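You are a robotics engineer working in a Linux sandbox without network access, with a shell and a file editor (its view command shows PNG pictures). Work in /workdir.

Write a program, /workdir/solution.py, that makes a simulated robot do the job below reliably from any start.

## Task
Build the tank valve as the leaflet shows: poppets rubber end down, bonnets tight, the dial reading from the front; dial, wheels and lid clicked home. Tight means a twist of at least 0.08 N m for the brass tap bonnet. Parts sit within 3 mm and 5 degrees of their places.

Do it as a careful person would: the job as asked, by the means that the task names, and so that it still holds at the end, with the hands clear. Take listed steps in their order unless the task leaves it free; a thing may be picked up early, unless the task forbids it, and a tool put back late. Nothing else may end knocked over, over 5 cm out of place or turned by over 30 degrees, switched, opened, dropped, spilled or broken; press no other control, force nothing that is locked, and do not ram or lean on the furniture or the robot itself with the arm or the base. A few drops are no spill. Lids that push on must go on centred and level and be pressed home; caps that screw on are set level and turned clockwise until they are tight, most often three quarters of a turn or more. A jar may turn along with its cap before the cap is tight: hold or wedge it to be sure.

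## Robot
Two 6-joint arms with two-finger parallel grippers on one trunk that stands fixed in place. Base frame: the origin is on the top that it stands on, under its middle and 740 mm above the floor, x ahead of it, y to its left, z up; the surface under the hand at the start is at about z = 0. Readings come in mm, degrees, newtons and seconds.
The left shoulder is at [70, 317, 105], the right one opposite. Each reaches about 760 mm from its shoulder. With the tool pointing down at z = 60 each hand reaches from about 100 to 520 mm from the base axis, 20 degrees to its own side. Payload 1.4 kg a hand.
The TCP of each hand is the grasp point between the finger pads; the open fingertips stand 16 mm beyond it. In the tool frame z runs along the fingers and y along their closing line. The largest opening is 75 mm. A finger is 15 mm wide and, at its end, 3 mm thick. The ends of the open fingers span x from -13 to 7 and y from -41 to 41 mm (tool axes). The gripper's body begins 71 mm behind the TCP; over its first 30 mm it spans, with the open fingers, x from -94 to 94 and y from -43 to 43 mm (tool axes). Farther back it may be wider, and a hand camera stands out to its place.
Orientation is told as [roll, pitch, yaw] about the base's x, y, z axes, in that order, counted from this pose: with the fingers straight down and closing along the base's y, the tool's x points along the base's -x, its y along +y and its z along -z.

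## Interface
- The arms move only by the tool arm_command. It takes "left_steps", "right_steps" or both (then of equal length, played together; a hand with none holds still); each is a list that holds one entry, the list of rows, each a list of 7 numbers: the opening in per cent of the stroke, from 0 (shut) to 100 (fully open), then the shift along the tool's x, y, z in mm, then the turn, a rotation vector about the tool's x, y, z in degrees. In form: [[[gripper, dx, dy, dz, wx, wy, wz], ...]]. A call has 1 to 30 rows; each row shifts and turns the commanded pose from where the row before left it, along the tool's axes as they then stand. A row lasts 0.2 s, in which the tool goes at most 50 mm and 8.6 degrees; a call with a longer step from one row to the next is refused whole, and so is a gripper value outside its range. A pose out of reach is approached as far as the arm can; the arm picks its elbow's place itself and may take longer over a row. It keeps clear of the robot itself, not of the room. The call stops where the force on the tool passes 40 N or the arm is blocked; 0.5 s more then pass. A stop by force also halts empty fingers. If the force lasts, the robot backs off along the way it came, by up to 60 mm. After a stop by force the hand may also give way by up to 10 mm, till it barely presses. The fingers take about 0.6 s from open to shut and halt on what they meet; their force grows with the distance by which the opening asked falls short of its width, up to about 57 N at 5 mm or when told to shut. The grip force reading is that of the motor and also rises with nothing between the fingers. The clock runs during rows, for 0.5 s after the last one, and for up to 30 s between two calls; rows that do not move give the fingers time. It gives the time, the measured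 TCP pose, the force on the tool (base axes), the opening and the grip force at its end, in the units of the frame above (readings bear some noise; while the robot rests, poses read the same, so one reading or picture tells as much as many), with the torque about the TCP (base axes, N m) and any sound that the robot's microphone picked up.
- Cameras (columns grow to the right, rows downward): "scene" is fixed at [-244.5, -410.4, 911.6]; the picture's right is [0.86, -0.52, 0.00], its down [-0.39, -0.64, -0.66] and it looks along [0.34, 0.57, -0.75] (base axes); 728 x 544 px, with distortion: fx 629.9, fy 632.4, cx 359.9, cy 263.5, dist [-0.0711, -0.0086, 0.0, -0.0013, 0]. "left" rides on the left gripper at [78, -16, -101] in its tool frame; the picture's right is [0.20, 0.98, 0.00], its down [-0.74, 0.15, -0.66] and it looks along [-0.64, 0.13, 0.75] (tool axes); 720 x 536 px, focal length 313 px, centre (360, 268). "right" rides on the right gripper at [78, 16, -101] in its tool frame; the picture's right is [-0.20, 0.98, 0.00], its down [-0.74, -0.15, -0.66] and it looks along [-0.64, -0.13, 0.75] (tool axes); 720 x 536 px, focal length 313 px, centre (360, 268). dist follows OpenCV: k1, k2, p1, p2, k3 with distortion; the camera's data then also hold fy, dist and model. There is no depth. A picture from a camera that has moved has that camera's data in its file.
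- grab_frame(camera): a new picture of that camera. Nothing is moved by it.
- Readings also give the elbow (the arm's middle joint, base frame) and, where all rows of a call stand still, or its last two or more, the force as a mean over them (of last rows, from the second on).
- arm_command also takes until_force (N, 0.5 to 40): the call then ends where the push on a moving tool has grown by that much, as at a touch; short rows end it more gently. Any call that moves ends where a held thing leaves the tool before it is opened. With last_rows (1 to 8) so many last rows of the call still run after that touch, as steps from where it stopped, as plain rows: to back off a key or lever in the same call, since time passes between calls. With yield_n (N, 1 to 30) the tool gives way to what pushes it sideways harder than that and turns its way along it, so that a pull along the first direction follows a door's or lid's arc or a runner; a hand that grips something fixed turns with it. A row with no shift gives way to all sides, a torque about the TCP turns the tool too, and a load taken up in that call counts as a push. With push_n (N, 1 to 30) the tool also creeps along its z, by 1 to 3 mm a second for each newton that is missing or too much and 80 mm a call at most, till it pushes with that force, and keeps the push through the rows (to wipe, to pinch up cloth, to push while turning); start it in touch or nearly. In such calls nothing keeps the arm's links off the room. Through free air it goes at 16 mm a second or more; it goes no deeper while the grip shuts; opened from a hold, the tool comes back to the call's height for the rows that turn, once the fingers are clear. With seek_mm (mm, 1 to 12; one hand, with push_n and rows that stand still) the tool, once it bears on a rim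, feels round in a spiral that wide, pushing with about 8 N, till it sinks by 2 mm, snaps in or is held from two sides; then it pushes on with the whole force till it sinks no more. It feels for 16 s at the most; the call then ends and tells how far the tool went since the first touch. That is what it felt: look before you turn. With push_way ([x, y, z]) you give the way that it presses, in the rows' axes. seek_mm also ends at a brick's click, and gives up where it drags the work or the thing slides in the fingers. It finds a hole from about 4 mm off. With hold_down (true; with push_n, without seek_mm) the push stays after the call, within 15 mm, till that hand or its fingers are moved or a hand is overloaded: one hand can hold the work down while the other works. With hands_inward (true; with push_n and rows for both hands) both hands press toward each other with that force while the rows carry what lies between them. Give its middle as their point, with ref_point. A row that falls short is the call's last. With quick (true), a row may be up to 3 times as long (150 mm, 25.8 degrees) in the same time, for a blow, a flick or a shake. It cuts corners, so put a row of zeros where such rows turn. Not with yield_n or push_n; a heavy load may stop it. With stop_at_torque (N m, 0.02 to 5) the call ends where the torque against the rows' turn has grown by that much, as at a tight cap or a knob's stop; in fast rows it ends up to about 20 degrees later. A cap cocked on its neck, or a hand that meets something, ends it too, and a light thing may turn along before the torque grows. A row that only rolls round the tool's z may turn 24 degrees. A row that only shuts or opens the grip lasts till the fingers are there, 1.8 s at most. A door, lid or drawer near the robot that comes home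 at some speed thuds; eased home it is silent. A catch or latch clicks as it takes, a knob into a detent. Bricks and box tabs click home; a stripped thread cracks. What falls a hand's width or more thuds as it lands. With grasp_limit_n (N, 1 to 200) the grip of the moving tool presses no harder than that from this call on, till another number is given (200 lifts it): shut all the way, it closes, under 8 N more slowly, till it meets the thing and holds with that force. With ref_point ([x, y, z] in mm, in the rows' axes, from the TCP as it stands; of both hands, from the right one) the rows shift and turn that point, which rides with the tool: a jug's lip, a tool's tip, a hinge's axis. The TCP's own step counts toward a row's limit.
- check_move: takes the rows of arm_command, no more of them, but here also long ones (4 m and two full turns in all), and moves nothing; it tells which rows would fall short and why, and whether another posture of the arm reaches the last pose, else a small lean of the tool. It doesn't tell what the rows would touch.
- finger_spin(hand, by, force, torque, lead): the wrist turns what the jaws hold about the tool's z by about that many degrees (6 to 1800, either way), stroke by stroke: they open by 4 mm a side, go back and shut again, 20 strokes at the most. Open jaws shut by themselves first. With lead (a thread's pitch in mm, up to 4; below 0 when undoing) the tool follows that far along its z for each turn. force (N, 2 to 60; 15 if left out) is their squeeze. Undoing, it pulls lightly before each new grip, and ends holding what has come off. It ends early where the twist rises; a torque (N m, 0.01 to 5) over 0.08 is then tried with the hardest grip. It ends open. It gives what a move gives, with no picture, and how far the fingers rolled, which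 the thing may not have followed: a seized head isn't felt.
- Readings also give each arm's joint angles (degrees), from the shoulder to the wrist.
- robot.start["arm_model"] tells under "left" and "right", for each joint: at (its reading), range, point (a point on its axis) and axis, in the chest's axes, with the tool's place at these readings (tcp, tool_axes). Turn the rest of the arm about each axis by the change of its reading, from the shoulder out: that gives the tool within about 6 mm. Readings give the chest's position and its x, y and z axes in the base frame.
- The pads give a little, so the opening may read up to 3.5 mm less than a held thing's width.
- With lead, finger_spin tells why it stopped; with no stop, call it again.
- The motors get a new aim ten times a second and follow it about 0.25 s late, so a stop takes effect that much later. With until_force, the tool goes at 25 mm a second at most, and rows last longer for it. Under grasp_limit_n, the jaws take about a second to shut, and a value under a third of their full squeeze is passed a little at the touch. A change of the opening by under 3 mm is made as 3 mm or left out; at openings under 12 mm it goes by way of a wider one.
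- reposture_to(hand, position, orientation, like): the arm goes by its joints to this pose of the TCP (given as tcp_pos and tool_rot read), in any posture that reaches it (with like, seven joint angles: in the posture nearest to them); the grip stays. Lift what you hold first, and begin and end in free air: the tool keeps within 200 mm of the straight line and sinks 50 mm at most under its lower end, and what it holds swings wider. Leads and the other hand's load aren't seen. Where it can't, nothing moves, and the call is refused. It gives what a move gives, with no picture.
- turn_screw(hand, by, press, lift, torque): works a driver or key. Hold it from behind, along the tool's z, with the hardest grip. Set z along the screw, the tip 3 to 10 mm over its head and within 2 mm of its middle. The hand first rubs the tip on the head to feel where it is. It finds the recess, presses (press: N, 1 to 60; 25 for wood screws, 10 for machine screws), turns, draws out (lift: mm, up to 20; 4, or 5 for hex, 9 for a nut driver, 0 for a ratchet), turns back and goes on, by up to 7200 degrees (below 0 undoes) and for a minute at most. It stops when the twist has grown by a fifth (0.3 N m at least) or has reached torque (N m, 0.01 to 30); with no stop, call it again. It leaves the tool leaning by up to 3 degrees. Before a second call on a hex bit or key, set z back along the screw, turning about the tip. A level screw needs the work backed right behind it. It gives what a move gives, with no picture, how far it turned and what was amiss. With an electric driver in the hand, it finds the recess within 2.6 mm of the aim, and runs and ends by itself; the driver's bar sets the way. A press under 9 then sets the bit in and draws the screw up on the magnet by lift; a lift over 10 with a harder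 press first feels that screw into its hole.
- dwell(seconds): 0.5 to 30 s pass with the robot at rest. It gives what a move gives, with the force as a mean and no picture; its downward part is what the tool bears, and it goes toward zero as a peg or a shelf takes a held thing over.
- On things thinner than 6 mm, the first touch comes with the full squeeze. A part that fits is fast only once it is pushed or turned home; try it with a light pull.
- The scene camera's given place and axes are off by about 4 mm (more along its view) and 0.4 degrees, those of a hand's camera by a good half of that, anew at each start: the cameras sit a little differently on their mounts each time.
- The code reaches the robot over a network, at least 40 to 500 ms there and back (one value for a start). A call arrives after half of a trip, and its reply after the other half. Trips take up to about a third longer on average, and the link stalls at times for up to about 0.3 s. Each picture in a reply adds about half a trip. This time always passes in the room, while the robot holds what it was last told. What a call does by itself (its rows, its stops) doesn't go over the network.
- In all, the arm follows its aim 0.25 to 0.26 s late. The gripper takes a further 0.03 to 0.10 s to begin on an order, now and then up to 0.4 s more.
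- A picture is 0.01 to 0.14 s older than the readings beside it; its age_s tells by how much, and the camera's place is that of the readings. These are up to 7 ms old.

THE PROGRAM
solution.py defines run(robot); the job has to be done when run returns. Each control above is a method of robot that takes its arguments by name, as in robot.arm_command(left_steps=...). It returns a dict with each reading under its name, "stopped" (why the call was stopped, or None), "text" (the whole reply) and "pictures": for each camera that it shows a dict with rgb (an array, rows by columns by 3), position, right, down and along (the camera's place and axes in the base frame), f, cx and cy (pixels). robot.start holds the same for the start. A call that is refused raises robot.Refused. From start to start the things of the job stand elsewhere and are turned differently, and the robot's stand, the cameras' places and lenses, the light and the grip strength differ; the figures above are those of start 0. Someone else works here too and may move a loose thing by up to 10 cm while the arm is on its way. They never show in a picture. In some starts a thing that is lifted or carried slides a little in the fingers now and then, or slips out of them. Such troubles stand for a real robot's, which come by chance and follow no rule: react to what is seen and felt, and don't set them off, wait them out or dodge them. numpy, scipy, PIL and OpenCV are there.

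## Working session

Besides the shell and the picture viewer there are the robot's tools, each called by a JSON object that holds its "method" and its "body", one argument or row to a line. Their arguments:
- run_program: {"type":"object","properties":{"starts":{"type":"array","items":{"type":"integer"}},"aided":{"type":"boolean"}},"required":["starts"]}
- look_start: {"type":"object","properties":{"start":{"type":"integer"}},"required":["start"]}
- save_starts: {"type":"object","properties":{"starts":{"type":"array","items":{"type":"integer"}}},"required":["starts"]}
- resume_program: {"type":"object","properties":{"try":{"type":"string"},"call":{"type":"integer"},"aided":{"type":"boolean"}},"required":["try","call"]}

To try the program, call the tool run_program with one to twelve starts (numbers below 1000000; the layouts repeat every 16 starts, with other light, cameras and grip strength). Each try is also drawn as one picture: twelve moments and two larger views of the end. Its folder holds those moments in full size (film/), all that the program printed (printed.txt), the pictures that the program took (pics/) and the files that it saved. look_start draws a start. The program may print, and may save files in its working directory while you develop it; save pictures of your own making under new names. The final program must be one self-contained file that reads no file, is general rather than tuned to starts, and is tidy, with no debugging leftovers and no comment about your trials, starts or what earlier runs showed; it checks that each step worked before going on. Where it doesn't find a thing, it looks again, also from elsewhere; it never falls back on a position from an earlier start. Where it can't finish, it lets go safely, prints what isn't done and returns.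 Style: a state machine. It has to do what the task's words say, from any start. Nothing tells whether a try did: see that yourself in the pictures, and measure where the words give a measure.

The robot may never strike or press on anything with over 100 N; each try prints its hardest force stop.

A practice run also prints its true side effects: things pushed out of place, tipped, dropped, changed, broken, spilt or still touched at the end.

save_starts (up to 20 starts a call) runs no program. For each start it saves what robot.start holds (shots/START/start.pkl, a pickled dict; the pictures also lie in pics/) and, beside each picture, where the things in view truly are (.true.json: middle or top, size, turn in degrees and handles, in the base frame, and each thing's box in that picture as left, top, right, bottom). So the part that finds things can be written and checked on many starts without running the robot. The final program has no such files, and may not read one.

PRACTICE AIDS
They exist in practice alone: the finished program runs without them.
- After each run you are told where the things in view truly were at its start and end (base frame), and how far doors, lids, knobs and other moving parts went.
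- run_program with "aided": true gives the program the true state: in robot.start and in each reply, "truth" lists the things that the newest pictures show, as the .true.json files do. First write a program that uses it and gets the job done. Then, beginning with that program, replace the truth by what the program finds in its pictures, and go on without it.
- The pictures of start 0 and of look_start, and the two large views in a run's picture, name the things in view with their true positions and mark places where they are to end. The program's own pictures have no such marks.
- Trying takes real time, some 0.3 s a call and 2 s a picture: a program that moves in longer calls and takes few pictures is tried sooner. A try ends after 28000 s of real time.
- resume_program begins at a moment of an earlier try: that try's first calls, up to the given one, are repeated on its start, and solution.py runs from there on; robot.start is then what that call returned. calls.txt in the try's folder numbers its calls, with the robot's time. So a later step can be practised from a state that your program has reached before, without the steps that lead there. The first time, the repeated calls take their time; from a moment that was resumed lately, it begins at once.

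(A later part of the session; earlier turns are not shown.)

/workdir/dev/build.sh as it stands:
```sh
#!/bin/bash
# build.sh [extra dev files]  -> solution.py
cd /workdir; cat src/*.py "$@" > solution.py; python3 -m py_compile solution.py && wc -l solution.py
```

```bash
cd /workdir; diff -rq src bak/src_039; wc -l solution.py; grep -l BUG runs/047_*/log.txt; for r in 047_start263 047_start269; do echo == $r; n=$(grep -n "PRINT Setback: the fingers did not get down" runs/$r/log.txt | head -1 | cut -d: -f1); sed -n "$((n-16)),$((n+34))p" runs/$r/log.txt | grep -v "lag mm\| dwe " | cut -c1-200; done
```

```text
2804 solution.py
== 047_start263
 505 c110       arm r 24  t288 tcp [134.5, 192.7, 82.0] F [-0.8, -2.9, -1.5] w 43.7
 508 c112    confirm bonnet True at [137.3 182.5  16.6] tilt 0 yaw 154 doubt 1.1 scores [0.63, 0.62, 0.62, 0.62]
 508 c112 GRASP
 509 c113       arm r 2  t292 tcp [132.2, 189.6, 60.0] F [0.3, 2.3, 0.8] w 43.7
 510 c114       arm r 5 {'until_force': 12} t293 tcp [131.4, 192.4, 41.2] F [-1.1, -0.4, 1.2] w 43.7 right hand out of reach, approached as far as the arm can: row 5 (row 5: the arm would meet the oth
 510 c115       arm r 1  t294 tcp [131.4, 192.3, 41.2] F [0.2, -0.3, 0.5] w 43.7 right hand out of reach, approached as far as the arm can: row 1 (row 1: the arm would meet the other arm; short by 5.0
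 510 c116       arm r 1  t295 tcp [131.4, 192.3, 41.2] F [0.5, -1.0, 0.1] w 43.7 right hand out of reach, approached as far as the arm can: row 1 (row 1: the arm would meet the other arm; short by 5.0
 511 c117       arm r 1  t296 tcp [131.4, 192.3, 41.1] F [-0.3, -0.1, -0.2] w 43.7 right hand out of reach, approached as far as the arm can: row 1 (row 1: the arm would meet the other arm; short by 4
 511 c117 PRINT Setback: the fingers did not get down to the bonnet
 511 c117 RECOVER
 511 c118       arm r 3  t297 tcp [131.2, 191.4, 39.3] F [0.6, 1.0, 0.6] w 52.7
 512 c119       arm r 4  t299 tcp [131.4, 191.3, 70.5] F [-0.2, -1.4, 0.0] w 52.7
 512 c119 SURVEY
 512 c119 PLAN
 513 c119 MOVE left bonnet right cost 4.3 from [137.3 182.5  16.6] tilt 15/15 w 22 bite 4.0 final
 513 c119 APPROACH
 516 c120       arm r 16  t304 tcp [130.1, 188.3, 82.3] F [0.1, -0.4, 0.4] w 43.7
 519 c122    confirm bonnet True at [137.6 182.2  17. ] tilt 0 yaw 95 doubt 1.1 scores [0.67, 0.67, 0.67, 0.66]
 519 c122 GRASP
 520 c123       arm r 2  t306 tcp [130.5, 189.1, 62.4] F [-0.2, -3.5, -0.4] w 43.7
 520 c124       arm r 6 {'until_force': 12} t308 tcp [129.3, 189.7, 41.2] F [0.3, -0.5, -0.3] w 43.7 right hand out of reach, approached as far as the arm can: row 6 (row 6: the arm would meet the oth
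 521 c125       arm r 1  t309 tcp [129.3, 189.7, 41.2] F [-0.3, -0.2, -0.5] w 43.7 right hand out of reach, approached as far as the arm can: row 1 (row 1: the arm would meet the other arm; short by 4
 521 c126       arm r 1  t310 tcp [129.3, 189.7, 41.2] F [1.0, 0.6, 0.2] w 43.7 right hand out of reach, approached as far as the arm can: row 1 (row 1: the arm would meet the other arm; short by 4.0 
 521 c127       arm r 1  t311 tcp [129.3, 189.7, 41.2] F [-0.9, 0.0, -1.2] w 43.7 right hand out of reach, approached as far as the arm can: row 1 (row 1: the arm would meet the other arm; short by 4.
 521 c127 PRINT Setback: the fingers did not get down to the bonnet
 521 c127 RECOVER
 522 c128       arm r 3  t312 tcp [130.0, 190.0, 41.1] F [-0.2, -1.1, 0.2] w 52.7
 522 c129       arm r 4  t314 tcp [129.5, 190.2, 71.7] F [0.2, -2.0, -0.5] w 52.7
 522 c129 SURVEY
 522 c129 PLAN
 524 c129 MOVE left bonnet left cost 10.3 from [137.6 182.2  17. ] tilt 15/15 w 22 bite 4.0 final
 524 c129 APPROACH
== 047_start269
 662 c199       arm l 17  t482 tcp [263.8, 360.3, 131.3] F [0.9, 0.6, -0.1] w 54.3
 664 c200       arm l 17  t486 tcp [143.5, 374.4, 65.0] F [0.4, 0.2, 0.7] w 54.3
 666 c202    confirm bonnet True at [162.  355.9  11.1] tilt 90 yaw -164 doubt 1.0 scores [0.62, 0.62, 0.62, 0.31]
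 666 c202 GRASP
 666 c203       arm l 2  t489 tcp [144.9, 373.7, 52.5] F [0.6, -0.3, 0.7] w 54.3 left hand out of reach, approached as far as the arm can: row 2 (row 2: the arm would meet the robot's body; short by 1
 667 c204       arm l 7 {'until_force': 12} t490 tcp [145.0, 373.6, 52.5] F [-0.1, -0.4, 1.0] w 54.3 left hand out of reach, approached as far as the arm can: row 1 (row 1: the arm would meet the robo
 667 c205       arm l 3  t490 tcp [145.0, 373.6, 52.5] F [0.0, -0.9, 0.3] w 54.3 left hand out of reach, approached as far as the arm can: row 1 (row 1: the arm would meet the robot's body; short by 1
 667 c206       arm l 3  t491 tcp [145.0, 373.6, 52.5] F [0.4, 0.3, 0.1] w 54.3 left hand out of reach, approached as far as the arm can: row 1 (row 1: the arm would meet the robot's body; short by 11
 668 c207       arm l 3  t492 tcp [145.0, 373.6, 52.5] F [0.2, 0.1, -0.4] w 54.3 left hand out of reach, approached as far as the arm can: row 1 (row 1: the arm would meet the robot's body; short by 1
 668 c207 PRINT Setback: the fingers did not get down to the bonnet
 668 c207 RECOVER
 668 c208       arm l 3  t494 tcp [145.3, 373.9, 52.6] F [-0.7, 0.1, -0.5] w 63.1
 669 c209       arm l 4  t495 tcp [145.4, 373.8, 81.7] F [-0.4, 0.8, -0.1] w 63.1
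 669 c209 SURVEY
 669 c209 PLAN
 672 c209 MOVE right bonnet left cost 116.7 from [162.  355.9  11.1] tilt 30/30 w 32 bite 3 RELAY [180.  196.2  10.9] tilt 90>90
 672 c209 APPROACH
 673 c210       arm l 15  t500 tcp [144.5, 372.8, 63.8] F [0.4, 0.4, -0.5] w 54.3
 675 c212    confirm bonnet True at [162.  356.1  11. ] tilt 90 yaw -163 doubt 0.9 scores [0.62, 0.62, 0.62, 0.46]
 675 c212 GRASP
 675 c213       arm l 2  t503 tcp [144.9, 373.4, 54.3] F [0.7, 0.3, -0.2] w 54.3 left hand out of reach, approached as far as the arm can: row 2 (row 2: the arm would meet the robot's body; short by 1
 676 c214       arm l 8 {'until_force': 12} t504 tcp [144.9, 373.4, 54.3] F [-0.7, -0.5, 0.3] w 54.3 left hand out of reach, approached as far as the arm can: row 1 (row 1: the arm would meet the robo
 676 c215       arm l 3  t505 tcp [144.9, 373.4, 54.3] F [-0.5, 0.0, 0.7] w 54.3 left hand out of reach, approached as far as the arm can: row 1 (row 1: the arm would meet the robot's body; short by 1
 676 c216       arm l 3  t506 tcp [144.9, 373.3, 54.3] F [-0.8, -0.8, 0.6] w 54.3 left hand out of reach, approached as far as the arm can: row 1 (row 1: the arm would meet the robot's body; short by 
 677 c217       arm l 3  t506 tcp [144.9, 373.3, 54.3] F [-0.5, 0.0, 0.6] w 54.3 left hand out of reach, approached as far as the arm can: row 1 (row 1: the arm would meet the robot's body; short by 1
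 677 c217 PRINT Setback: the fingers did not get down to the bonnet
 677 c217 RECOVER
 677 c218       arm l 3  t508 tcp [144.5, 373.3, 54.2] F [0.1, 0.5, -0.2] w 63.1
 678 c219       arm l 4  t509 tcp [145.2, 373.1, 84.5] F [-0.1, -0.2, -0.6] w 63.1
 678 c219 SURVEY
 678 c219 PLAN
 679 c219 MOVE right bonnet left cost 145.7 from [162.  356.1  11. ] tilt 15/15 w 32 bite 3 RELAY [111.9 -76.   10.9] tilt 90>90
 679 c219 APPROACH
```

```bash
cd /workdir; for d in runs/*_start*/; do s=${d##*start}; s=${s%/}; [ $((s%16)) = 13 ] && [ -f $d/log.txt ] && [ ${d:5:3} -ge 029 ] && { echo "== $d"; grep "MOVE right bonnet\|PRINT" $d/log.txt | cut -c1-150; }; done 2>/dev/null | tail -70
```

```text
 897 c583 PRINT The valve is built.
== runs/031_start189/
 554 c204 MOVE right bonnet left cost 105.6 from [160.1 356.3  10.9] tilt 30/30 w 32 bite 3 RELAY [180.  196.2  10.9] tilt 90>90
 560 c213 PRINT Setback: the fingers did not get down to the bonnet
 561 c215 MOVE right bonnet left cost 64.5 from [161.9 356.6  11.8] tilt 38/52 w 25 bite 1 final
 711 c339 PRINT Setback: the dial has slipped out of the fingers
 872 c496 PRINT The green wheel is in its place, but was not felt to get fast.
1003 c599 PRINT The valve is built.
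== runs/035_start205/
 531 c200 MOVE right bonnet left cost 105.3 from [160.6 356.7  10.9] tilt 30/30 w 32 bite 3 RELAY [180.  196.2  10.9] tilt 90>90
 537 c209 PRINT Setback: the fingers did not get down to the bonnet
 540 c211 MOVE right bonnet left cost 116.5 from [162.4 355.9  11.2] tilt 30/30 w 32 bite 3 RELAY [180.  196.2  10.9] tilt 90>90
 544 c219 PRINT Setback: the fingers did not get down to the bonnet
 545 c221 MOVE right bonnet left cost 140.6 from [162.  355.9  11.3] tilt 30/30 w 32 bite 3 RELAY [180.  196.2  10.9] tilt 90>90
 553 c233 PRINT Setback: the fingers did not get down to the bonnet
 555 c235 MOVE right bonnet left cost 162.2 from [162.5 355.1  11.5] tilt 15/15 w 32 bite 3 RELAY [278.1 314.   10.9] tilt 91>90
 582 c255 MOVE right bonnet right cost 34.4 from [270.3 300.1  10.9] tilt 45/45 w 25 bite 4 final
 889 c464 PRINT Setback: the housing has slid in the fingers
1073 c585 PRINT The valve is built.
== runs/036_start189/
== runs/037_start189/
 297 c209 MOVE right bonnet left cost 104.7 from [161.7 356.8  10.9] tilt 30/30 w 32 bite 3 RELAY [180.  196.2  10.9] tilt 90>90
 303 c218 PRINT Setback: the fingers did not get down to the bonnet
 304 c220 MOVE right bonnet left cost 70.2 from [162.2 357.6  11.2] tilt 38/52 w 25 bite 1 final
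 385 c280 PRINT Setback: the right bonnet does not go in
 397 c289 MOVE right bonnet right cost 3.9 from [ 389.3 -151.2   16.2] tilt 15/15 w 22 bite 4.0 final
 767 c585 PRINT The valve is built.
== runs/038_start221/
 421 c191 MOVE right bonnet left cost 104.6 from [161.2 357.2  10.9] tilt 30/30 w 32 bite 3 RELAY [180.  196.2  10.9] tilt 90>90
 426 c200 PRINT Setback: the fingers did not get down to the bonnet
 428 c202 MOVE right bonnet left cost 116.5 from [161.9 356.3  11.1] tilt 30/30 w 32 bite 3 RELAY [180.  196.2  10.9] tilt 90>90
 432 c210 PRINT Setback: the fingers did not get down to the bonnet
 433 c212 MOVE right bonnet left cost 71.5 from [162.1 356.4  11.6] tilt 38/52 w 25 bite 1 final
 816 c517 PRINT The valve is built.
== runs/040_start205/
 440 c203 MOVE right bonnet left cost 105.6 from [161.1 355.9  10.9] tilt 30/30 w 32 bite 3 RELAY [180.  196.2  10.9] tilt 90>90
 445 c212 PRINT Setback: the fingers did not get down to the bonnet
 448 c214 MOVE right bonnet left cost 116.5 from [162.2 355.6  11.2] tilt 30/30 w 32 bite 3 RELAY [180.  196.2  10.9] tilt 90>90
 452 c222 PRINT Setback: the fingers did not get down to the bonnet
 453 c224 MOVE right bonnet left cost 145.3 from [162.4 355.5  11.2] tilt 15/15 w 32 bite 3 RELAY [111.9 -76.   10.9] tilt 90>90
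 474 c240 MOVE right bonnet right cost 33.8 from [118.7 -90.3  10.9] tilt 45/45 w 25 bite 4 final
 488 c252 PRINT Setback: the bonnet has slipped out of the fingers
 510 c260 MOVE right bonnet right cost 75.5 from [ 90.3 -78.9  10.9] tilt 23/23 w 25 bite 4 RELAY [ 390.  -376.2   10.9] tilt 90>90
 527 c278 MOVE right bonnet right cost 38.1 from [ 390.9 -359.2   10.9] tilt 38/52 w 25 bite 1 final
 836 c560 PRINT The valve is built.
== runs/041_start237/
 629 c204 MOVE right bonnet left cost 104.9 from [161.5 356.6  10.9] tilt 30/30 w 32 bite 3 RELAY [180.  196.2  10.9] tilt 90>90
 635 c208 MOVE right bonnet left cost 44.6 from [225.3 339.   10.9] tilt 37/52 w 25 bite 4 final
 748 c275 PRINT Setback: the right bonnet does not go in
 767 c285 MOVE right bonnet right cost 3.9 from [ 390.6 -150.7   16.2] tilt 15/15 w 22 bite 4.0 final
1142 c524 PRINT Setback: the hose stub has slipped out of the fingers
1348 c663 PRINT The valve is built.
== runs/046_start253/
 607 c201 MOVE right bonnet left cost 105.8 from [159.6 357.1  10.9] tilt 30/30 w 32 bite 3 RELAY [180.  196.2  10.9] tilt 90>90
 615 c210 PRINT Setback: the fingers did not get down to the bonnet
 617 c212 MOVE right bonnet left cost 116.8 from [161.7 355.5  10.8] tilt 30/30 w 32 bite 3 RELAY [180.  196.2  10.9] tilt 90>90
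 623 c220 PRINT Setback: the fingers did not get down to the bonnet
 625 c222 MOVE right bonnet left cost 70.6 from [161.8 355.   11.7] tilt 38/52 w 25 bite 1 final
 741 c282 PRINT Setback: the right bonnet does not go in
 761 c292 MOVE right bonnet left cost 34.9 from [239.6 146.3  10.9] tilt 45/45 w 25 bite 4 final
1097 c532 PRINT Setback: the housing has slid in the fingers
1241 c641 PRINT The valve is built.
== runs/047_start269/
 660 c198 MOVE right bonnet left cost 105.5 from [159.8 356.9  10.9] tilt 30/30 w 32 bite 3 RELAY [180.  196.2  10.9] tilt 90>90
 668 c207 PRINT Setback: the fingers did not get down to the bonnet
 672 c209 MOVE right bonnet left cost 116.7 from [162.  355.9  11.1] tilt 30/30 w 32 bite 3 RELAY [180.  196.2  10.9] tilt 90>90
 677 c217 PRINT Setback: the fingers did not get down to the bonnet
 679 c219 MOVE right bonnet left cost 145.7 from [162.  356.1  11. ] tilt 15/15 w 32 bite 3 RELAY [111.9 -76.   10.9] tilt 90>90
 712 c235 MOVE right bonnet right cost 33.8 from [119.5 -90.8  10.9] tilt 45/45 w 25 bite 4 final
1198 c532 PRINT The valve is built.
```

```bash
cd /workdir; r=047_start266; grep "MOVE\|PRINT\|passed its limit" runs/$r/log.txt | cut -c1-190 | tail -42
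```

```text
 243 c56  MOVE left poppet right cost 6.6 from [ 372.8 -283.6   24.3] tilt 15/15 w 12 bite 4 final
 282 c81  MOVE right poppet right cost 12.1 from [ 408.1 -302.4   24.2] tilt 30/30 w 12 bite 4 final
 376 c114 MOVE left bonnet right cost 5.5 from [ 224.6 -117.8   16.2] tilt 15/15 w 22 bite 4.0 final
 567 c267 MOVE right bonnet left cost 68.4 from [ 122.2 -168.5   10.9] tilt 15/15 w 25 bite 4 RELAY [ 210.  -103.8   10.9] tilt 90>90
 576 c277 PRINT Setback: the fingers did not get down to the bonnet
 578 c279 MOVE right bonnet right cost 71.7 from [ 121.3 -169.3   11.9] tilt 22/23 w 25 bite 4 RELAY [ 278.1 -256.    10.9] tilt 90>90
 600 c297 MOVE right bonnet right cost 33.7 from [ 270.9 -271.3   10.9] tilt 45/45 w 25 bite 4 final
 613 c306 PRINT Setback: the bonnet has slipped out of the fingers
 618 c309 MOVE right bonnet right cost 54.7 from [ 227.3 -274.9   10.9] tilt 30/60 w 25 bite 4 final
 729 c367 PRINT Setback: the right bonnet does not go in
 753 c377 MOVE right bonnet right cost 32.9 from [ 480.  -237.9   10.9] tilt 45/45 w 25 bite 4 final
 923 c527 MOVE rotor right cost 9.7 from [ 252.8 -360.1   10. ] tilt 15/15 w 20 bite 1 final
 962 c549 MOVE dial right cost 8.5 from [107.9 -90.1   7.5] tilt 23/23 w 36 bite 4 final
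 992 c571 MOVE red wheel right cost 4.5 from [318.8 -22.6   8. ] tilt 15/15 w 33 bite 4 final
1005 c580 PRINT Setback: the red wheel has slipped out of the fingers
1031 c583 MOVE red wheel left cost 75.1 from [482.7  58.4   7.8] tilt 52/38 w 33 bite 3 RELAY [156.9 -86.   15.8] tilt 180>90
1064 c602 MOVE red wheel right cost 22.7 from [149.1 -90.9  15.8] tilt 45/45 w 33 bite 4 final
1076 c607 MOVE red wheel right cost 31.1 from [149.7 -93.   15.8] tilt 38/52 w 33 bite 4 final
1201 c683 MOVE green wheel right cost 9.0 from [ 313.2 -100.     8. ] tilt 30/30 w 33 bite 4 final
1247 c719 MOVE housing right cost 53.4 from [ 616.5 -123.2   18.9] tilt 38/38 w 40 bite 4 RELAY [ 240. -210.    0.] tilt 0>0
1268 c735 MOVE housing left cost 123.5 from [756.2  16.   37.6] tilt 68/68 w 3 bite 6 RELAY [180. -60.   0.] tilt 0>0
1297 c760 MOVE housing right cost 6.1 from [180.  -60.5  37.6] tilt 23/23 w 3 bite 8 final
1341 c788 MOVE left hose stub right cost 7.0 from [ 241.2 -209.4   18.9] tilt 15/15 w 31.5 bite 5 final
1366 c809 MOVE right hose stub right cost 160.8 from [ 749.9 -114.5   18.9] tilt 53/53 w 26 bite 4.0 RELAY [ 240. -210.    0.] tilt 0>0
1392 c826 PRINT Setback: the hose stub does not get down to the bench there
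1407 c834 MOVE right hose stub right cost 62.8 from [ 240.8 -208.4   15.8] tilt 52/38 w 26 bite 5 RELAY [ 210. -150.    0.] tilt 90>0
1431 c851 MOVE right hose stub right cost 26.8 from [ 209.1 -149.7   18.9] tilt 38/38 w 40 bite 2 final
1468 c872       arm r 3 {'push_n': 9, 'seek_mm': 5} t1872 tcp [565.5, -82.6, 138.3] F [-1.8, -0.5, -0.5] w 39.1 the right tool went since the first touch: [5.5, -1.0, 0.5] stops so far: 1, t
1475 c876 MOVE lid right cost 8.1 from [221.5 139.   13.4] tilt 23/23 w 37 bite 5 final
1483 c885 PRINT Setback: the lid has slipped out of the fingers
1486 c888 MOVE lid right cost 8.1 from [225.4 138.1  13.4] tilt 23/23 w 37 bite 5 final
1515 c916 PRINT The valve is built.
```

```bash
cd /workdir; dev/build.sh; cmp solution.py bak/solution_042_plain.py && cmp solution.py runs/042_start238/solution.py && echo identical; grep -n "open(\|pickle\|truth\|import os\|TODO\|log(" solution.py | grep -v "np.log\|math.log"; python3 -c "import ast;ast.parse(open('solution.py').read())"
```

```text
2652 solution.py
identical
```

{"method": "run_program", "body": {
  "starts": [274,275,276,277,278,279,280,281,282,283,284,285]
}}

```text
start 274: the program ran to its end; ended at 1120 s after 551 calls; force stops 0; side effects: none; picture: runs/048_start274/film.png
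truly, at the start (base frame, mm): tap poppet middle [125.0, 6.0, 24.0], turned -77.0 degrees; tap poppet middle [171.0, -82.0, 14.0], turned -155.0 degrees; gauge magnet rotor middle [362.0, 300.0, 10.0], turned 77.0 degrees; yellow valve housing middle [378.0, -347.0, 38.0], turned 87.0 degrees; vent hose stub middle [236.0, -237.0, 19.0], turned 119.0 degrees; vent hose stub middle [350.0, -483.0, 19.0], turned 30.0 degrees; brass tap bonnet middle [319.0, 83.0, 16.0], turned -98.0 degrees; red hand wheel middle [455.0, 4.0, 8.0], turned 51.0 degrees; brass tap bonnet middle [154.0, 176.0, 16.0], turned -51.0 degrees; green hand wheel middle [278.0, 326.0, 8.0], turned 77.0 degrees; level dial middle [318.0, 187.0, 8.0], turned 148.0 degrees; clear housing lid middle [455.0, 144.0, 14.0], turned 33.0 degrees; tank valve leaflet middle [578.0, -278.0, 133.0], turned -89.0 degrees; small drilled block middle [129.0, -14.0, 11.0], turned -77.0 degrees
truly, at the end (base frame, mm): yellow valve housing middle [315.0, -100.0, 78.0], turned 90.0 degrees; vent hose stub middle [315.0, -178.0, 97.0], turned -90.0 degrees; vent hose stub middle [316.0, -22.0, 97.0], turned 90.0 degrees; brass tap bonnet middle [329.0, -127.0, 88.0], turned 58.0 degrees; red hand wheel middle [329.0, -73.0, 101.0], turned 30.0 degrees; brass tap bonnet middle [329.0, -73.0, 88.0], turned -120.0 degrees; green hand wheel middle [329.0, -127.0, 101.0], turned -179.0 degrees; level dial middle [293.0, -100.0, 82.0], turned -90.0 degrees; clear housing lid middle [315.0, -100.0, 123.0], turned -90.0 degrees
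Setback: the bonnet has slipped out of the fingers
Setback: the bonnet has slipped out of the fingers
Setback: the dial has slipped out of the fingers
The valve is built.

start 275: the program ran to its end; ended at 1362 s after 588 calls; force stops 0; side effects: none; picture: runs/048_start275/film.png
truly, at the start (base frame, mm): tap poppet middle [174.0, 80.0, 24.0], turned -76.0 degrees; tap poppet middle [192.0, -69.0, 14.0], turned 35.0 degrees; gauge magnet rotor middle [414.0, 0.0, 10.0], turned -63.0 degrees; yellow valve housing middle [425.0, -323.0, 38.0], turned -149.0 degrees; vent hose stub middle [406.0, -459.0, 19.0], turned 43.0 degrees; vent hose stub middle [125.0, -496.0, 19.0], turned -94.0 degrees; red hand wheel middle [129.0, -86.0, 8.0], turned -86.0 degrees; green hand wheel middle [50.0, 98.0, 8.0], turned 27.0 degrees; level dial middle [321.0, 236.0, 8.0], turned -94.0 degrees; clear housing lid middle [446.0, 119.0, 14.0], turned 174.0 degrees; tank valve leaflet middle [653.0, -135.0, 133.0], turned -91.0 degrees; small drilled block middle [179.0, 60.0, 11.0], turned -76.0 degrees
truly, at the end (base frame, mm): yellow valve housing middle [315.0, -100.0, 78.0], turned -90.0 degrees; vent hose stub middle [316.0, -23.0, 97.0], turned 90.0 degrees; vent hose stub middle [315.0, -178.0, 97.0], turned -90.0 degrees; brass tap bonnet middle [329.0, -73.0, 88.0], turned -180.0 degrees; red hand wheel middle [329.0, -73.0, 101.0], turned -90.0 degrees; brass tap bonnet middle [329.0, -127.0, 88.0], turned 119.0 degrees; green hand wheel middle [329.0, -127.0, 101.0], turned -60.0 degrees; level dial middle [293.0, -100.0, 82.0], turned -91.0 degrees; clear housing lid middle [315.0, -100.0, 123.0], turned 90.0 degrees
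Setback: the right bonnet does not go in
Setback: the dial has slipped out of the fingers
Setback: the fingers did not close on the green wheel
The valve is built.

start 276: the program ran to its end; ended at 1020 s after 501 calls; force stops 0; side effects: none; picture: runs/048_start276/film.png
truly, at the start (base frame, mm): tap poppet middle [352.0, 145.0, 24.0], turned -69.0 degrees; tap poppet middle [366.0, 108.0, 24.0], turned -69.0 degrees; gauge magnet rotor middle [416.0, 47.0, 10.0], turned -100.0 degrees; yellow valve housing middle [429.0, -302.0, 38.0], turned -80.0 degrees; vent hose stub middle [143.0, -159.0, 19.0], turned 24.0 degrees; vent hose stub middle [276.0, -590.0, 19.0], turned 37.0 degrees; brass tap bonnet middle [311.0, 212.0, 11.0], turned -179.0 degrees; green hand wheel middle [169.0, 227.0, 8.0], turned -150.0 degrees; level dial middle [410.0, 297.0, 8.0], turned -120.0 degrees; clear housing lid middle [593.0, 174.0, 14.0], turned -88.0 degrees; small drilled block middle [359.0, 126.0, 11.0], turned -69.0 degrees; tank valve leaflet middle [667.0, -224.0, 133.0], turned -90.0 degrees
truly, at the end (base frame, mm): yellow valve housing middle [315.0, -100.0, 78.0], turned -90.0 degrees; vent hose stub middle [315.0, -178.0, 97.0], turned -90.0 degrees; vent hose stub middle [316.0, -23.0, 97.0], turned 90.0 degrees; brass tap bonnet middle [329.0, -73.0, 88.0], turned 180.0 degrees; red hand wheel middle [329.0, -73.0, 101.0], turned -90.0 degrees; brass tap bonnet middle [329.0, -127.0, 88.0], turned -180.0 degrees; green hand wheel middle [329.0, -127.0, 101.0], turned -120.0 degrees; level dial middle [293.0, -100.0, 82.0], turned -90.0 degrees; clear housing lid middle [315.0, -100.0, 123.0], turned 180.0 degrees
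The valve is built.

start 277: the program ran to its end; ended at 1088 s after 490 calls; force stops 0; side effects: none; picture: runs/048_start277/film.png
truly, at the start (base frame, mm): tap poppet middle [276.0, -59.0, 24.0], turned -54.0 degrees; tap poppet middle [357.0, -152.0, 14.0], turned -14.0 degrees; gauge magnet rotor middle [356.0, 123.0, 10.0], turned -149.0 degrees; yellow valve housing middle [150.0, -520.0, 38.0], turned -148.0 degrees; vent hose stub middle [402.0, -553.0, 19.0], turned -39.0 degrees; vent hose stub middle [499.0, -360.0, 19.0], turned 6.0 degrees; brass tap bonnet middle [166.0, 28.0, 11.0], turned 174.0 degrees; brass tap bonnet middle [262.0, 18.0, 16.0], turned -57.0 degrees; green hand wheel middle [467.0, 64.0, 8.0], turned 99.0 degrees; level dial middle [255.0, 75.0, 8.0], turned 20.0 degrees; clear housing lid middle [457.0, -83.0, 14.0], turned 179.0 degrees; tank valve leaflet middle [660.0, -353.0, 133.0], turned -89.0 degrees; small drilled block middle [287.0, -75.0, 11.0], turned -54.0 degrees
truly, at the end (base frame, mm): tap poppet middle [329.0, -273.0, 76.0], turned 141.0 degrees; tap poppet middle [329.0, -327.0, 76.0], turned -44.0 degrees; gauge magnet rotor middle [293.0, -300.0, 72.0], turned 166.0 degrees; yellow valve housing middle [315.0, -300.0, 78.0], turned -90.0 degrees; vent hose stub middle [315.0, -377.0, 97.0], turned -90.0 degrees; vent hose stub middle [315.0, -222.0, 97.0], turned 90.0 degrees; brass tap bonnet middle [329.0, -327.0, 88.0], turned -120.0 degrees; red hand wheel middle [329.0, -273.0, 101.0], turned -60.0 degrees; brass tap bonnet middle [329.0, -273.0, 88.0], turned 180.0 degrees; green hand wheel middle [329.0, -327.0, 101.0], turned 59.0 degrees; level dial middle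 [293.0, -300.0, 82.0], turned -90.0 degrees; clear housing lid middle [315.0, -300.0, 123.0], turned 180.0 degrees
The valve is built.

start 278: the program ran to its end; ended at 1264 s after 577 calls; force stops 0; side effects: none; picture: runs/048_start278/film.png
truly, at the start (base frame, mm): tap poppet middle [168.0, -63.0, 24.0], turned -96.0 degrees; tap poppet middle [281.0, -34.0, 14.0], turned 34.0 degrees; gauge magnet rotor middle [289.0, 95.0, 10.0], turned -34.0 degrees; yellow valve housing middle [107.0, -619.0, 38.0], turned -116.0 degrees; vent hose stub middle [243.0, -303.0, 19.0], turned -65.0 degrees; brass tap bonnet middle [294.0, 15.0, 16.0], turned -74.0 degrees; red hand wheel middle [507.0, -83.0, 8.0], turned -110.0 degrees; green hand wheel middle [203.0, 80.0, 8.0], turned 170.0 degrees; level dial middle [402.0, 35.0, 8.0], turned -96.0 degrees; clear housing lid middle [556.0, 137.0, 14.0], turned -109.0 degrees; tank valve leaflet middle [537.0, -414.0, 133.0], turned -98.0 degrees; small drilled block middle [166.0, -82.0, 11.0], turned -96.0 degrees
truly, at the end (base frame, mm): yellow valve housing middle [315.0, -200.0, 78.0], turned -90.0 degrees; vent hose stub middle [315.0, -123.0, 97.0], turned 90.0 degrees; vent hose stub middle [316.0, -278.0, 97.0], turned -90.0 degrees; brass tap bonnet middle [329.0, -173.0, 88.0], turned -120.0 degrees; red hand wheel middle [329.0, -173.0, 101.0], turned -90.0 degrees; brass tap bonnet middle [329.0, -227.0, 88.0], turned -60.0 degrees; green hand wheel middle [329.0, -227.0, 101.0], turned 150.0 degrees; level dial middle [293.0, -200.0, 82.0], turned -91.0 degrees; clear housing lid middle [315.0, -200.0, 123.0], turned -90.0 degrees
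Setback: the bonnet has slipped out of the fingers
Setback: the dial has slipped out of the fingers
The valve is built.

start 279: the program ran to its end; ended at 1055 s after 503 calls; force stops 0; side effects: none; picture: runs/048_start279/film.png
truly, at the start (base frame, mm): tap poppet middle [380.0, 125.0, 24.0], turned -99.0 degrees; tap poppet middle [173.0, -78.0, 14.0], turned 62.0 degrees; gauge magnet rotor middle [457.0, -43.0, 10.0], turned 147.0 degrees; yellow valve housing middle [313.0, -405.0, 38.0], turned -169.0 degrees; vent hose stub middle [400.0, -236.0, 19.0], turned 120.0 degrees; brass tap bonnet middle [137.0, 181.0, 16.0], turned -86.0 degrees; red hand wheel middle [260.0, 147.0, 8.0], turned 117.0 degrees; brass tap bonnet middle [232.0, 254.0, 11.0], turned 93.0 degrees; green hand wheel middle [449.0, 63.0, 8.0], turned 80.0 degrees; level dial middle [347.0, 326.0, 8.0], turned 34.0 degrees; clear housing lid middle [572.0, 192.0, 14.0], turned 107.0 degrees; small drilled block middle [377.0, 105.0, 11.0], turned -99.0 degrees; tank valve leaflet middle [655.0, -268.0, 133.0], turned -96.0 degrees
truly, at the end (base frame, mm): yellow valve housing middle [315.0, -100.0, 78.0], turned -90.0 degrees; vent hose stub middle [314.0, -23.0, 97.0], turned 90.0 degrees; vent hose stub middle [315.0, -178.0, 97.0], turned -90.0 degrees; brass tap bonnet middle [329.0, -73.0, 88.0], turned 120.0 degrees; red hand wheel middle [329.0, -73.0, 101.0], turned 90.0 degrees; brass tap bonnet middle [329.0, -127.0, 88.0], turned -180.0 degrees; level dial middle [293.0, -100.0, 82.0], turned -91.0 degrees; clear housing lid middle [315.0, -100.0, 123.0], turned 90.0 degrees
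The valve is built.

start 280: the program ran to its end; ended at 1051 s after 508 calls; force stops 0; side effects: none; picture: runs/048_start280/film.png
truly, at the start (base frame, mm): tap poppet middle [304.0, 209.0, 24.0], turned -58.0 degrees; tap poppet middle [239.0, 108.0, 14.0], turned -70.0 degrees; gauge magnet rotor middle [447.0, 79.0, 10.0], turned -122.0 degrees; yellow valve housing middle [422.0, -243.0, 38.0], turned 71.0 degrees; vent hose stub middle [294.0, -362.0, 19.0], turned -177.0 degrees; vent hose stub middle [158.0, -210.0, 19.0], turned -14.0 degrees; red hand wheel middle [160.0, 91.0, 8.0], turned 33.0 degrees; brass tap bonnet middle [172.0, 406.0, 11.0], turned -15.0 degrees; green hand wheel middle [463.0, 196.0, 8.0], turned 21.0 degrees; level dial middle [382.0, 410.0, 8.0], turned 67.0 degrees; clear housing lid middle [519.0, 334.0, 14.0], turned 18.0 degrees; small drilled block middle [315.0, 192.0, 11.0], turned -58.0 degrees; tank valve leaflet middle [662.0, -111.0, 133.0], turned -92.0 degrees
truly, at the end (base frame, mm): yellow valve housing middle [315.0, 0.0, 78.0], turned 90.0 degrees; vent hose stub middle [315.0, -78.0, 97.0], turned -90.0 degrees; vent hose stub middle [316.0, 78.0, 97.0], turned 90.0 degrees; brass tap bonnet middle [329.0, 27.0, 88.0], turned 180.0 degrees; red hand wheel middle [329.0, 27.0, 101.0], turned -30.0 degrees; brass tap bonnet middle [329.0, -27.0, 88.0], turned 179.0 degrees; level dial middle [293.0, 0.0, 82.0], turned -91.0 degrees; clear housing lid middle [315.0, 0.0, 123.0], turned 0.0 degrees; small drilled block middle [315.0, 192.0, 11.0], turned -58.0 degrees
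Setback: the housing has slipped out of the fingers
The valve is built.

start 281: the program ran to its end; ended at 1178 s after 559 calls; force stops 1, the hardest at 40 N; side effects: none; picture: runs/048_start281/film.png
truly, at the start (base frame, mm): tap poppet middle [371.0, 178.0, 24.0], turned -65.0 degrees; tap poppet middle [171.0, 82.0, 14.0], turned 175.0 degrees; gauge magnet rotor middle [318.0, 450.0, 10.0], turned 118.0 degrees; yellow valve housing middle [259.0, -244.0, 38.0], turned -160.0 degrees; vent hose stub middle [386.0, -262.0, 19.0], turned 85.0 degrees; vent hose stub middle [421.0, -388.0, 19.0], turned 95.0 degrees; brass tap bonnet middle [145.0, 234.0, 16.0], turned -63.0 degrees; red hand wheel middle [137.0, 1.0, 8.0], turned -103.0 degrees; brass tap bonnet middle [236.0, 252.0, 11.0], turned 120.0 degrees; green hand wheel middle [462.0, 39.0, 8.0], turned -87.0 degrees; level dial middle [331.0, 318.0, 8.0], turned -119.0 degrees; clear housing lid middle [532.0, 373.0, 14.0], turned 88.0 degrees; small drilled block middle [379.0, 160.0, 11.0], turned -65.0 degrees; tank valve leaflet middle [633.0, -27.0, 133.0], turned -98.0 degrees
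truly, at the end (base frame, mm): yellow valve housing middle [315.0, 0.0, 78.0], turned -91.0 degrees; vent hose stub middle [316.0, 77.0, 97.0], turned 89.0 degrees; vent hose stub middle [314.0, -78.0, 97.0], turned -91.0 degrees; brass tap bonnet middle [329.0, 27.0, 88.0], turned 120.0 degrees; red hand wheel middle [329.0, 27.0, 101.0], turned -150.0 degrees; green hand wheel middle [329.0, -27.0, 101.0], turned -120.0 degrees; level dial middle [293.0, 0.0, 82.0], turned -90.0 degrees; clear housing lid middle [315.0, 0.0, 123.0], turned -1.0 degrees
Setback: the hose stub has slipped out of the fingers
The valve is built.

start 282: the program ran to its end; ended at 1486 s after 779 calls; force stops 0; side effects: none; picture: runs/048_start282/film.png
truly, at the start (base frame, mm): tap poppet middle [372.0, -285.0, 24.0], turned -28.0 degrees; tap poppet middle [408.0, -304.0, 24.0], turned -28.0 degrees; gauge magnet rotor middle [254.0, -361.0, 10.0], turned -95.0 degrees; yellow valve housing middle [753.0, 14.0, 38.0], turned -171.0 degrees; vent hose stub middle [615.0, -125.0, 19.0], turned -141.0 degrees; vent hose stub middle [750.0, -116.0, 19.0], turned -120.0 degrees; brass tap bonnet middle [221.0, -121.0, 16.0], turned -10.0 degrees; red hand wheel middle [318.0, -23.0, 8.0], turned 99.0 degrees; brass tap bonnet middle [121.0, -170.0, 11.0], turned -95.0 degrees; green hand wheel middle [313.0, -101.0, 8.0], turned 142.0 degrees; level dial middle [109.0, -92.0, 8.0], turned -1.0 degrees; clear housing lid middle [221.0, 137.0, 14.0], turned 46.0 degrees; small drilled block middle [390.0, -294.0, 11.0], turned -28.0 degrees; tank valve leaflet middle [595.0, 227.0, 133.0], turned -4.0 degrees
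truly, at the end (base frame, mm): yellow valve housing middle [500.0, -85.0, 78.0], turned 0.0 degrees; brass tap bonnet middle [473.0, -71.0, 88.0], turned 7.0 degrees; red hand wheel middle [473.0, -71.0, 101.0], turned 59.0 degrees; level dial middle [500.0, -107.0, 82.0], turned 2.0 degrees; clear housing lid middle [500.0, -85.0, 123.0], turned 0.0 degrees; small drilled block middle [390.0, -294.0, 11.0], turned -28.0 degrees
Setback: the fingers did not get down to the bonnet
Setback: the housing has slipped out of the fingers
Setback: the housing has slipped out of the fingers
Setback: the hose stub does not get down to the bench there
The valve is built.

start 283: the program ran to its end; ended at 1509 s after 622 calls; force stops 0; side effects: none; picture: runs/048_start283/film.png
truly, at the start (base frame, mm): tap poppet middle [151.0, 169.0, 24.0], turned -78.0 degrees; tap poppet middle [151.0, 38.0, 14.0], turned 49.0 degrees; yellow valve housing middle [295.0, -298.0, 38.0], turned 22.0 degrees; vent hose stub middle [431.0, -361.0, 19.0], turned 116.0 degrees; vent hose stub middle [84.0, -142.0, 19.0], turned -46.0 degrees; brass tap bonnet middle [327.0, 180.0, 16.0], turned -67.0 degrees; red hand wheel middle [184.0, -82.0, 8.0], turned 45.0 degrees; brass tap bonnet middle [220.0, 304.0, 11.0], turned 159.0 degrees; green hand wheel middle [427.0, 380.0, 8.0], turned -163.0 degrees; level dial middle [336.0, 251.0, 8.0], turned -99.0 degrees; clear housing lid middle [460.0, 208.0, 14.0], turned 76.0 degrees; tank valve leaflet middle [608.0, -154.0, 133.0], turned -94.0 degrees; small drilled block middle [155.0, 150.0, 11.0], turned -78.0 degrees
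truly, at the end (base frame, mm): yellow valve housing middle [315.0, 0.0, 78.0], turned 90.0 degrees; vent hose stub middle [314.0, -77.0, 97.0], turned -90.0 degrees; vent hose stub middle [314.0, 78.0, 97.0], turned 90.0 degrees; brass tap bonnet middle [329.0, 27.0, 88.0], turned -60.0 degrees; red hand wheel middle [329.0, 27.0, 101.0], turned 150.0 degrees; green hand wheel middle [329.0, -27.0, 101.0], turned 150.0 degrees; level dial middle [293.0, 0.0, 82.0], turned -90.0 degrees; clear housing lid middle [315.0, 0.0, 123.0], turned 90.0 degrees
Setback: the rotor has slipped out of the fingers
Setback: the rotor does not sit right
Setback: the hose stub has slipped out of the fingers
The valve is built.

start 284: the program ran to its end; ended at 1420 s after 567 calls; force stops 0; side effects: none; picture: runs/048_start284/film.png
truly, at the start (base frame, mm): tap poppet middle [258.0, 93.0, 24.0], turned -116.0 degrees; tap poppet middle [241.0, 57.0, 24.0], turned -116.0 degrees; gauge magnet rotor middle [529.0, 166.0, 10.0], turned 70.0 degrees; yellow valve housing middle [295.0, -315.0, 38.0], turned 166.0 degrees; vent hose stub middle [317.0, -473.0, 19.0], turned -67.0 degrees; vent hose stub middle [148.0, -333.0, 19.0], turned -160.0 degrees; brass tap bonnet middle [159.0, 81.0, 11.0], turned -100.0 degrees; red hand wheel middle [174.0, -34.0, 8.0], turned -28.0 degrees; brass tap bonnet middle [374.0, 174.0, 11.0], turned -1.0 degrees; green hand wheel middle [220.0, 345.0, 8.0], turned -178.0 degrees; level dial middle [232.0, 184.0, 8.0], turned -139.0 degrees; clear housing lid middle [566.0, 54.0, 14.0], turned 89.0 degrees; tank valve leaflet middle [578.0, -294.0, 133.0], turned -94.0 degrees; small drilled block middle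 [250.0, 75.0, 11.0], turned -116.0 degrees
truly, at the end (base frame, mm): yellow valve housing middle [315.0, -100.0, 78.0], turned -90.0 degrees; vent hose stub middle [315.0, -22.0, 97.0], turned 90.0 degrees; vent hose stub middle [315.0, -178.0, 97.0], turned -90.0 degrees; red hand wheel middle [329.0, -73.0, 101.0], turned -30.0 degrees; green hand wheel middle [329.0, -127.0, 101.0], turned 0.0 degrees; level dial middle [293.0, -100.0, 82.0], turned -90.0 degrees; clear housing lid middle [315.0, -100.0, 123.0], turned 180.0 degrees
Setback: the hose stub has slipped out of the fingers
The valve is built.

start 285: the program ran to its end; ended at 1182 s after 576 calls; force stops 0; side effects: none; picture: runs/048_start285/film.png
truly, at the start (base frame, mm): tap poppet middle [343.0, 198.0, 24.0], turned -76.0 degrees; tap poppet middle [195.0, 52.0, 14.0], turned -32.0 degrees; gauge magnet rotor middle [97.0, 68.0, 10.0], turned -91.0 degrees; yellow valve housing middle [275.0, -241.0, 38.0], turned -123.0 degrees; vent hose stub middle [414.0, -225.0, 19.0], turned -68.0 degrees; vent hose stub middle [465.0, -409.0, 19.0], turned -30.0 degrees; brass tap bonnet middle [180.0, 197.0, 16.0], turned -120.0 degrees; red hand wheel middle [460.0, -96.0, 8.0], turned -166.0 degrees; brass tap bonnet middle [160.0, 357.0, 11.0], turned 24.0 degrees; green hand wheel middle [461.0, 48.0, 8.0], turned -164.0 degrees; level dial middle [219.0, 416.0, 8.0], turned 135.0 degrees; clear housing lid middle [481.0, 376.0, 14.0], turned 107.0 degrees; small drilled block middle [348.0, 179.0, 11.0], turned -76.0 degrees; tank valve leaflet middle [617.0, -28.0, 133.0], turned -92.0 degrees
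truly, at the end (base frame, mm): yellow valve housing middle [315.0, 0.0, 78.0], turned -90.0 degrees; vent hose stub middle [315.0, -77.0, 97.0], turned -90.0 degrees; vent hose stub middle [315.0, 78.0, 97.0], turned 90.0 degrees; red hand wheel middle [329.0, 27.0, 101.0], turned -150.0 degrees; green hand wheel middle [329.0, -27.0, 101.0], turned 180.0 degrees; level dial middle [293.0, 0.0, 82.0], turned -90.0 degrees; clear housing lid middle [315.0, 0.0, 123.0], turned -90.0 degrees; small drilled block middle [348.0, 179.0, 11.0], turned -77.0 degrees
Setback: the fingers did not get down to the bonnet
Setback: the fingers did not get down to the bonnet
Setback: the housing has slipped out of the fingers
Setback: the lid has slipped out of the fingers
The valve is built.
```

```bash
cd /workdir; cp solution.py bak/solution_final.py
python3 - <<'E'
import glob
from PIL import Image, ImageDraw
W,H=480,357
M=Image.new('RGB',(W*4,H*3))
for i,s in enumerate((279,280,282)):
    f=[x for x in sorted(glob.glob(f'/workdir/runs/048_start{s}/pics/*.png')) if 'scene' not in x]
    for j,k in enumerate((-13,-8,-7,-1)):
        im=Image.open(f[k]).convert('RGB').resize((W,H)); ImageDraw.Draw(im).text((5,H-14),f'{s} '+f[k].split('/')[-1],fill=(255,255,0)); M.paste(im,(j*W,i*H))
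M.save('/workdir/v/end048.png')
E
for s in 282 283; do echo == $s; awk '{printf "%s%s", ($4=="grab_frame"? " g"$1" ":substr($4,1,1)), ""} END{print ""}' runs/048_start$s/calls.txt | fold -w 200; done
```

```text
== 282
 g1 ad g4 ad g7 ad g10 add g14 ad g17 ad g20 ad g23 ad g26 ad g29 ad g32 adad g37 ad g40 ad g43 ad g46 ad g49 ad g52 ad g55  g56 ad g59 ad g62 ad g65 aaaa g70 ad g73 a g75 aaaa g80 aaa g84 ad g87 aaaa
 g92 ad g95 a g97 aaaa g102 aaa g106 ad g109 aaaaa g115 aadd g120 a g122 aaaa g127 a g129 aa g132 ad g135 aaaaaaaaaaaaaaaaaaaaaaaaaaaaaaaaaaaaaaaaaaaaaaaaaaaaaaaaaaaaaaaaaaaaaaaaaaaaaaaaaaaaaaaaaaaaaa
aaaaaaaaaaaaaaaaaaaaaaa g253 adad g258 aaaaaaaadad g270 aaaaa g276 ad g279 aaaaad g286 aaaa g291 aad g295 a g297 aaaaaa g304 aaa g308 ad g311 aaaaaaaaaaaaaaaaaaaaaaaaaaaaaaaaaaaaaaaaaaaaaaaaaaaaaaaaaa
aaaaaaaaaaaaaaaaaaaaaaaaaaaaaaaaaaaaaaaaaaaaaaaaaaaaaaaaaaaaa g431 ad g434 aaaa g439 aad g443 aa g446 aaaaaa g453 aaa g457 ad g460 aaaa g465 aad g469 a g471 aaaaaa g478 aaaa g483 ad g486 aaaaaaa g494 
ad g497 aaaa g502 ad g505 a g507 aaa g511 aaaaa g517 aad g521 aaaa g526 aad g530 a g532 aa g535 aaaa g540 aaaaaa g547 ad g550  g551 aaaa g556 aad g560 aaaaadad g569 adad g574 addaddadd g584 addaaaaaad
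ad g597 addadad g605 adaaaa g612 aad g616 aaaaadad g625 aaaa g630 aad g634 ad g637 aaaa g642 add g646 aaaa g651 aaaa g656 aa g659 aa g662 ad g665 aaaa g670 ad g673 a g675 aa g678 aaa g682 aad g686 aaa
a g691 aad g695 aaaaaad g703 aaaaaad g711 aaaa g716 aad g720 aaaaad g727 aaaaa g733 aadd g738 aa g741 aaaaaa g748 aaa g752 ad g755 aaaa g760 ad g763 aa g766 aaaaa g772 a g774 aa g777 ad
== 283
 g1 ad g4 ad g7 ad g10 ad g13 aad g17 aad g21 add g25 ad g28 ad g31 adad g36 ad g39 aad g43 ad g46 ad g49 ad g52 ad g55  g56 ad g59 addad g65 ad g68 aaaa g73 ad g76 a g78 aa g81 aaa g85 adad g90 aaaaa
 g96 ad g99 a g101 aa g104 aaa g108 adad g113 aaaa g118 ad g121 a g123 aaaaa g129 aaa g133 add g137 aaaaaaaaaaaaaaaaaaaaaaaaaaaaaaaaaaaaaaaaaaaaaaaaaaaaaaaaaaaaaaa g201 ad g204 aaaa g209 aad g213 aaaa
adad g222 aaaa g227 aad g231 a g233 aaa g237  g238 a g240 a g242 aa g245 aaa g249 ad g252 aaaaaaaaaaaaaaaaaaaaaaaaaaaaaaaaaaaaaaaaaaaaaaaaaaaaaaaaaaaaaaaaaaaa g321 adad g326 aaaaa g332 aad g336 ad g33
9 ad g342 aaaa g347 aad g351 a g353 aa g356 aa g359  g360 aa g363 aad g367 ad g370 ad g373 aaaaa g379 ad g382 a g384 a g386 aaa g390 ad g393 aaaa g398 ad g401 a g403 aa g406 aaaa g411 ad g414 aaaa g41
9 ad g422 a g424 aaa g428 aa g431 aaa g435 ad g438 aaaaa g444 ad g447 aa g450 aa g453 aaaaa g459 adad g464 aaaa g469 ad g472 aaa g476 aaaaaa g483 aaa g487 adadd g493 aaaa g498 aad g502 aa g505 aaa g50
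9 aaa g513 adad g518 aaaaaad g526 ad g529 aaaa g534 ad g537 aaaaaad g545 aaaa g550 aad g554 aa g557 aaaaaa g564  g565 a g567 a g569 aa g572  g573 a g575 a g577 aaaaaa g584 aaa g588 aad g592 ad g595 ad
ad g600 aaaa g605 ad g608 a g610 aaaa g615 aaa g619 add
```

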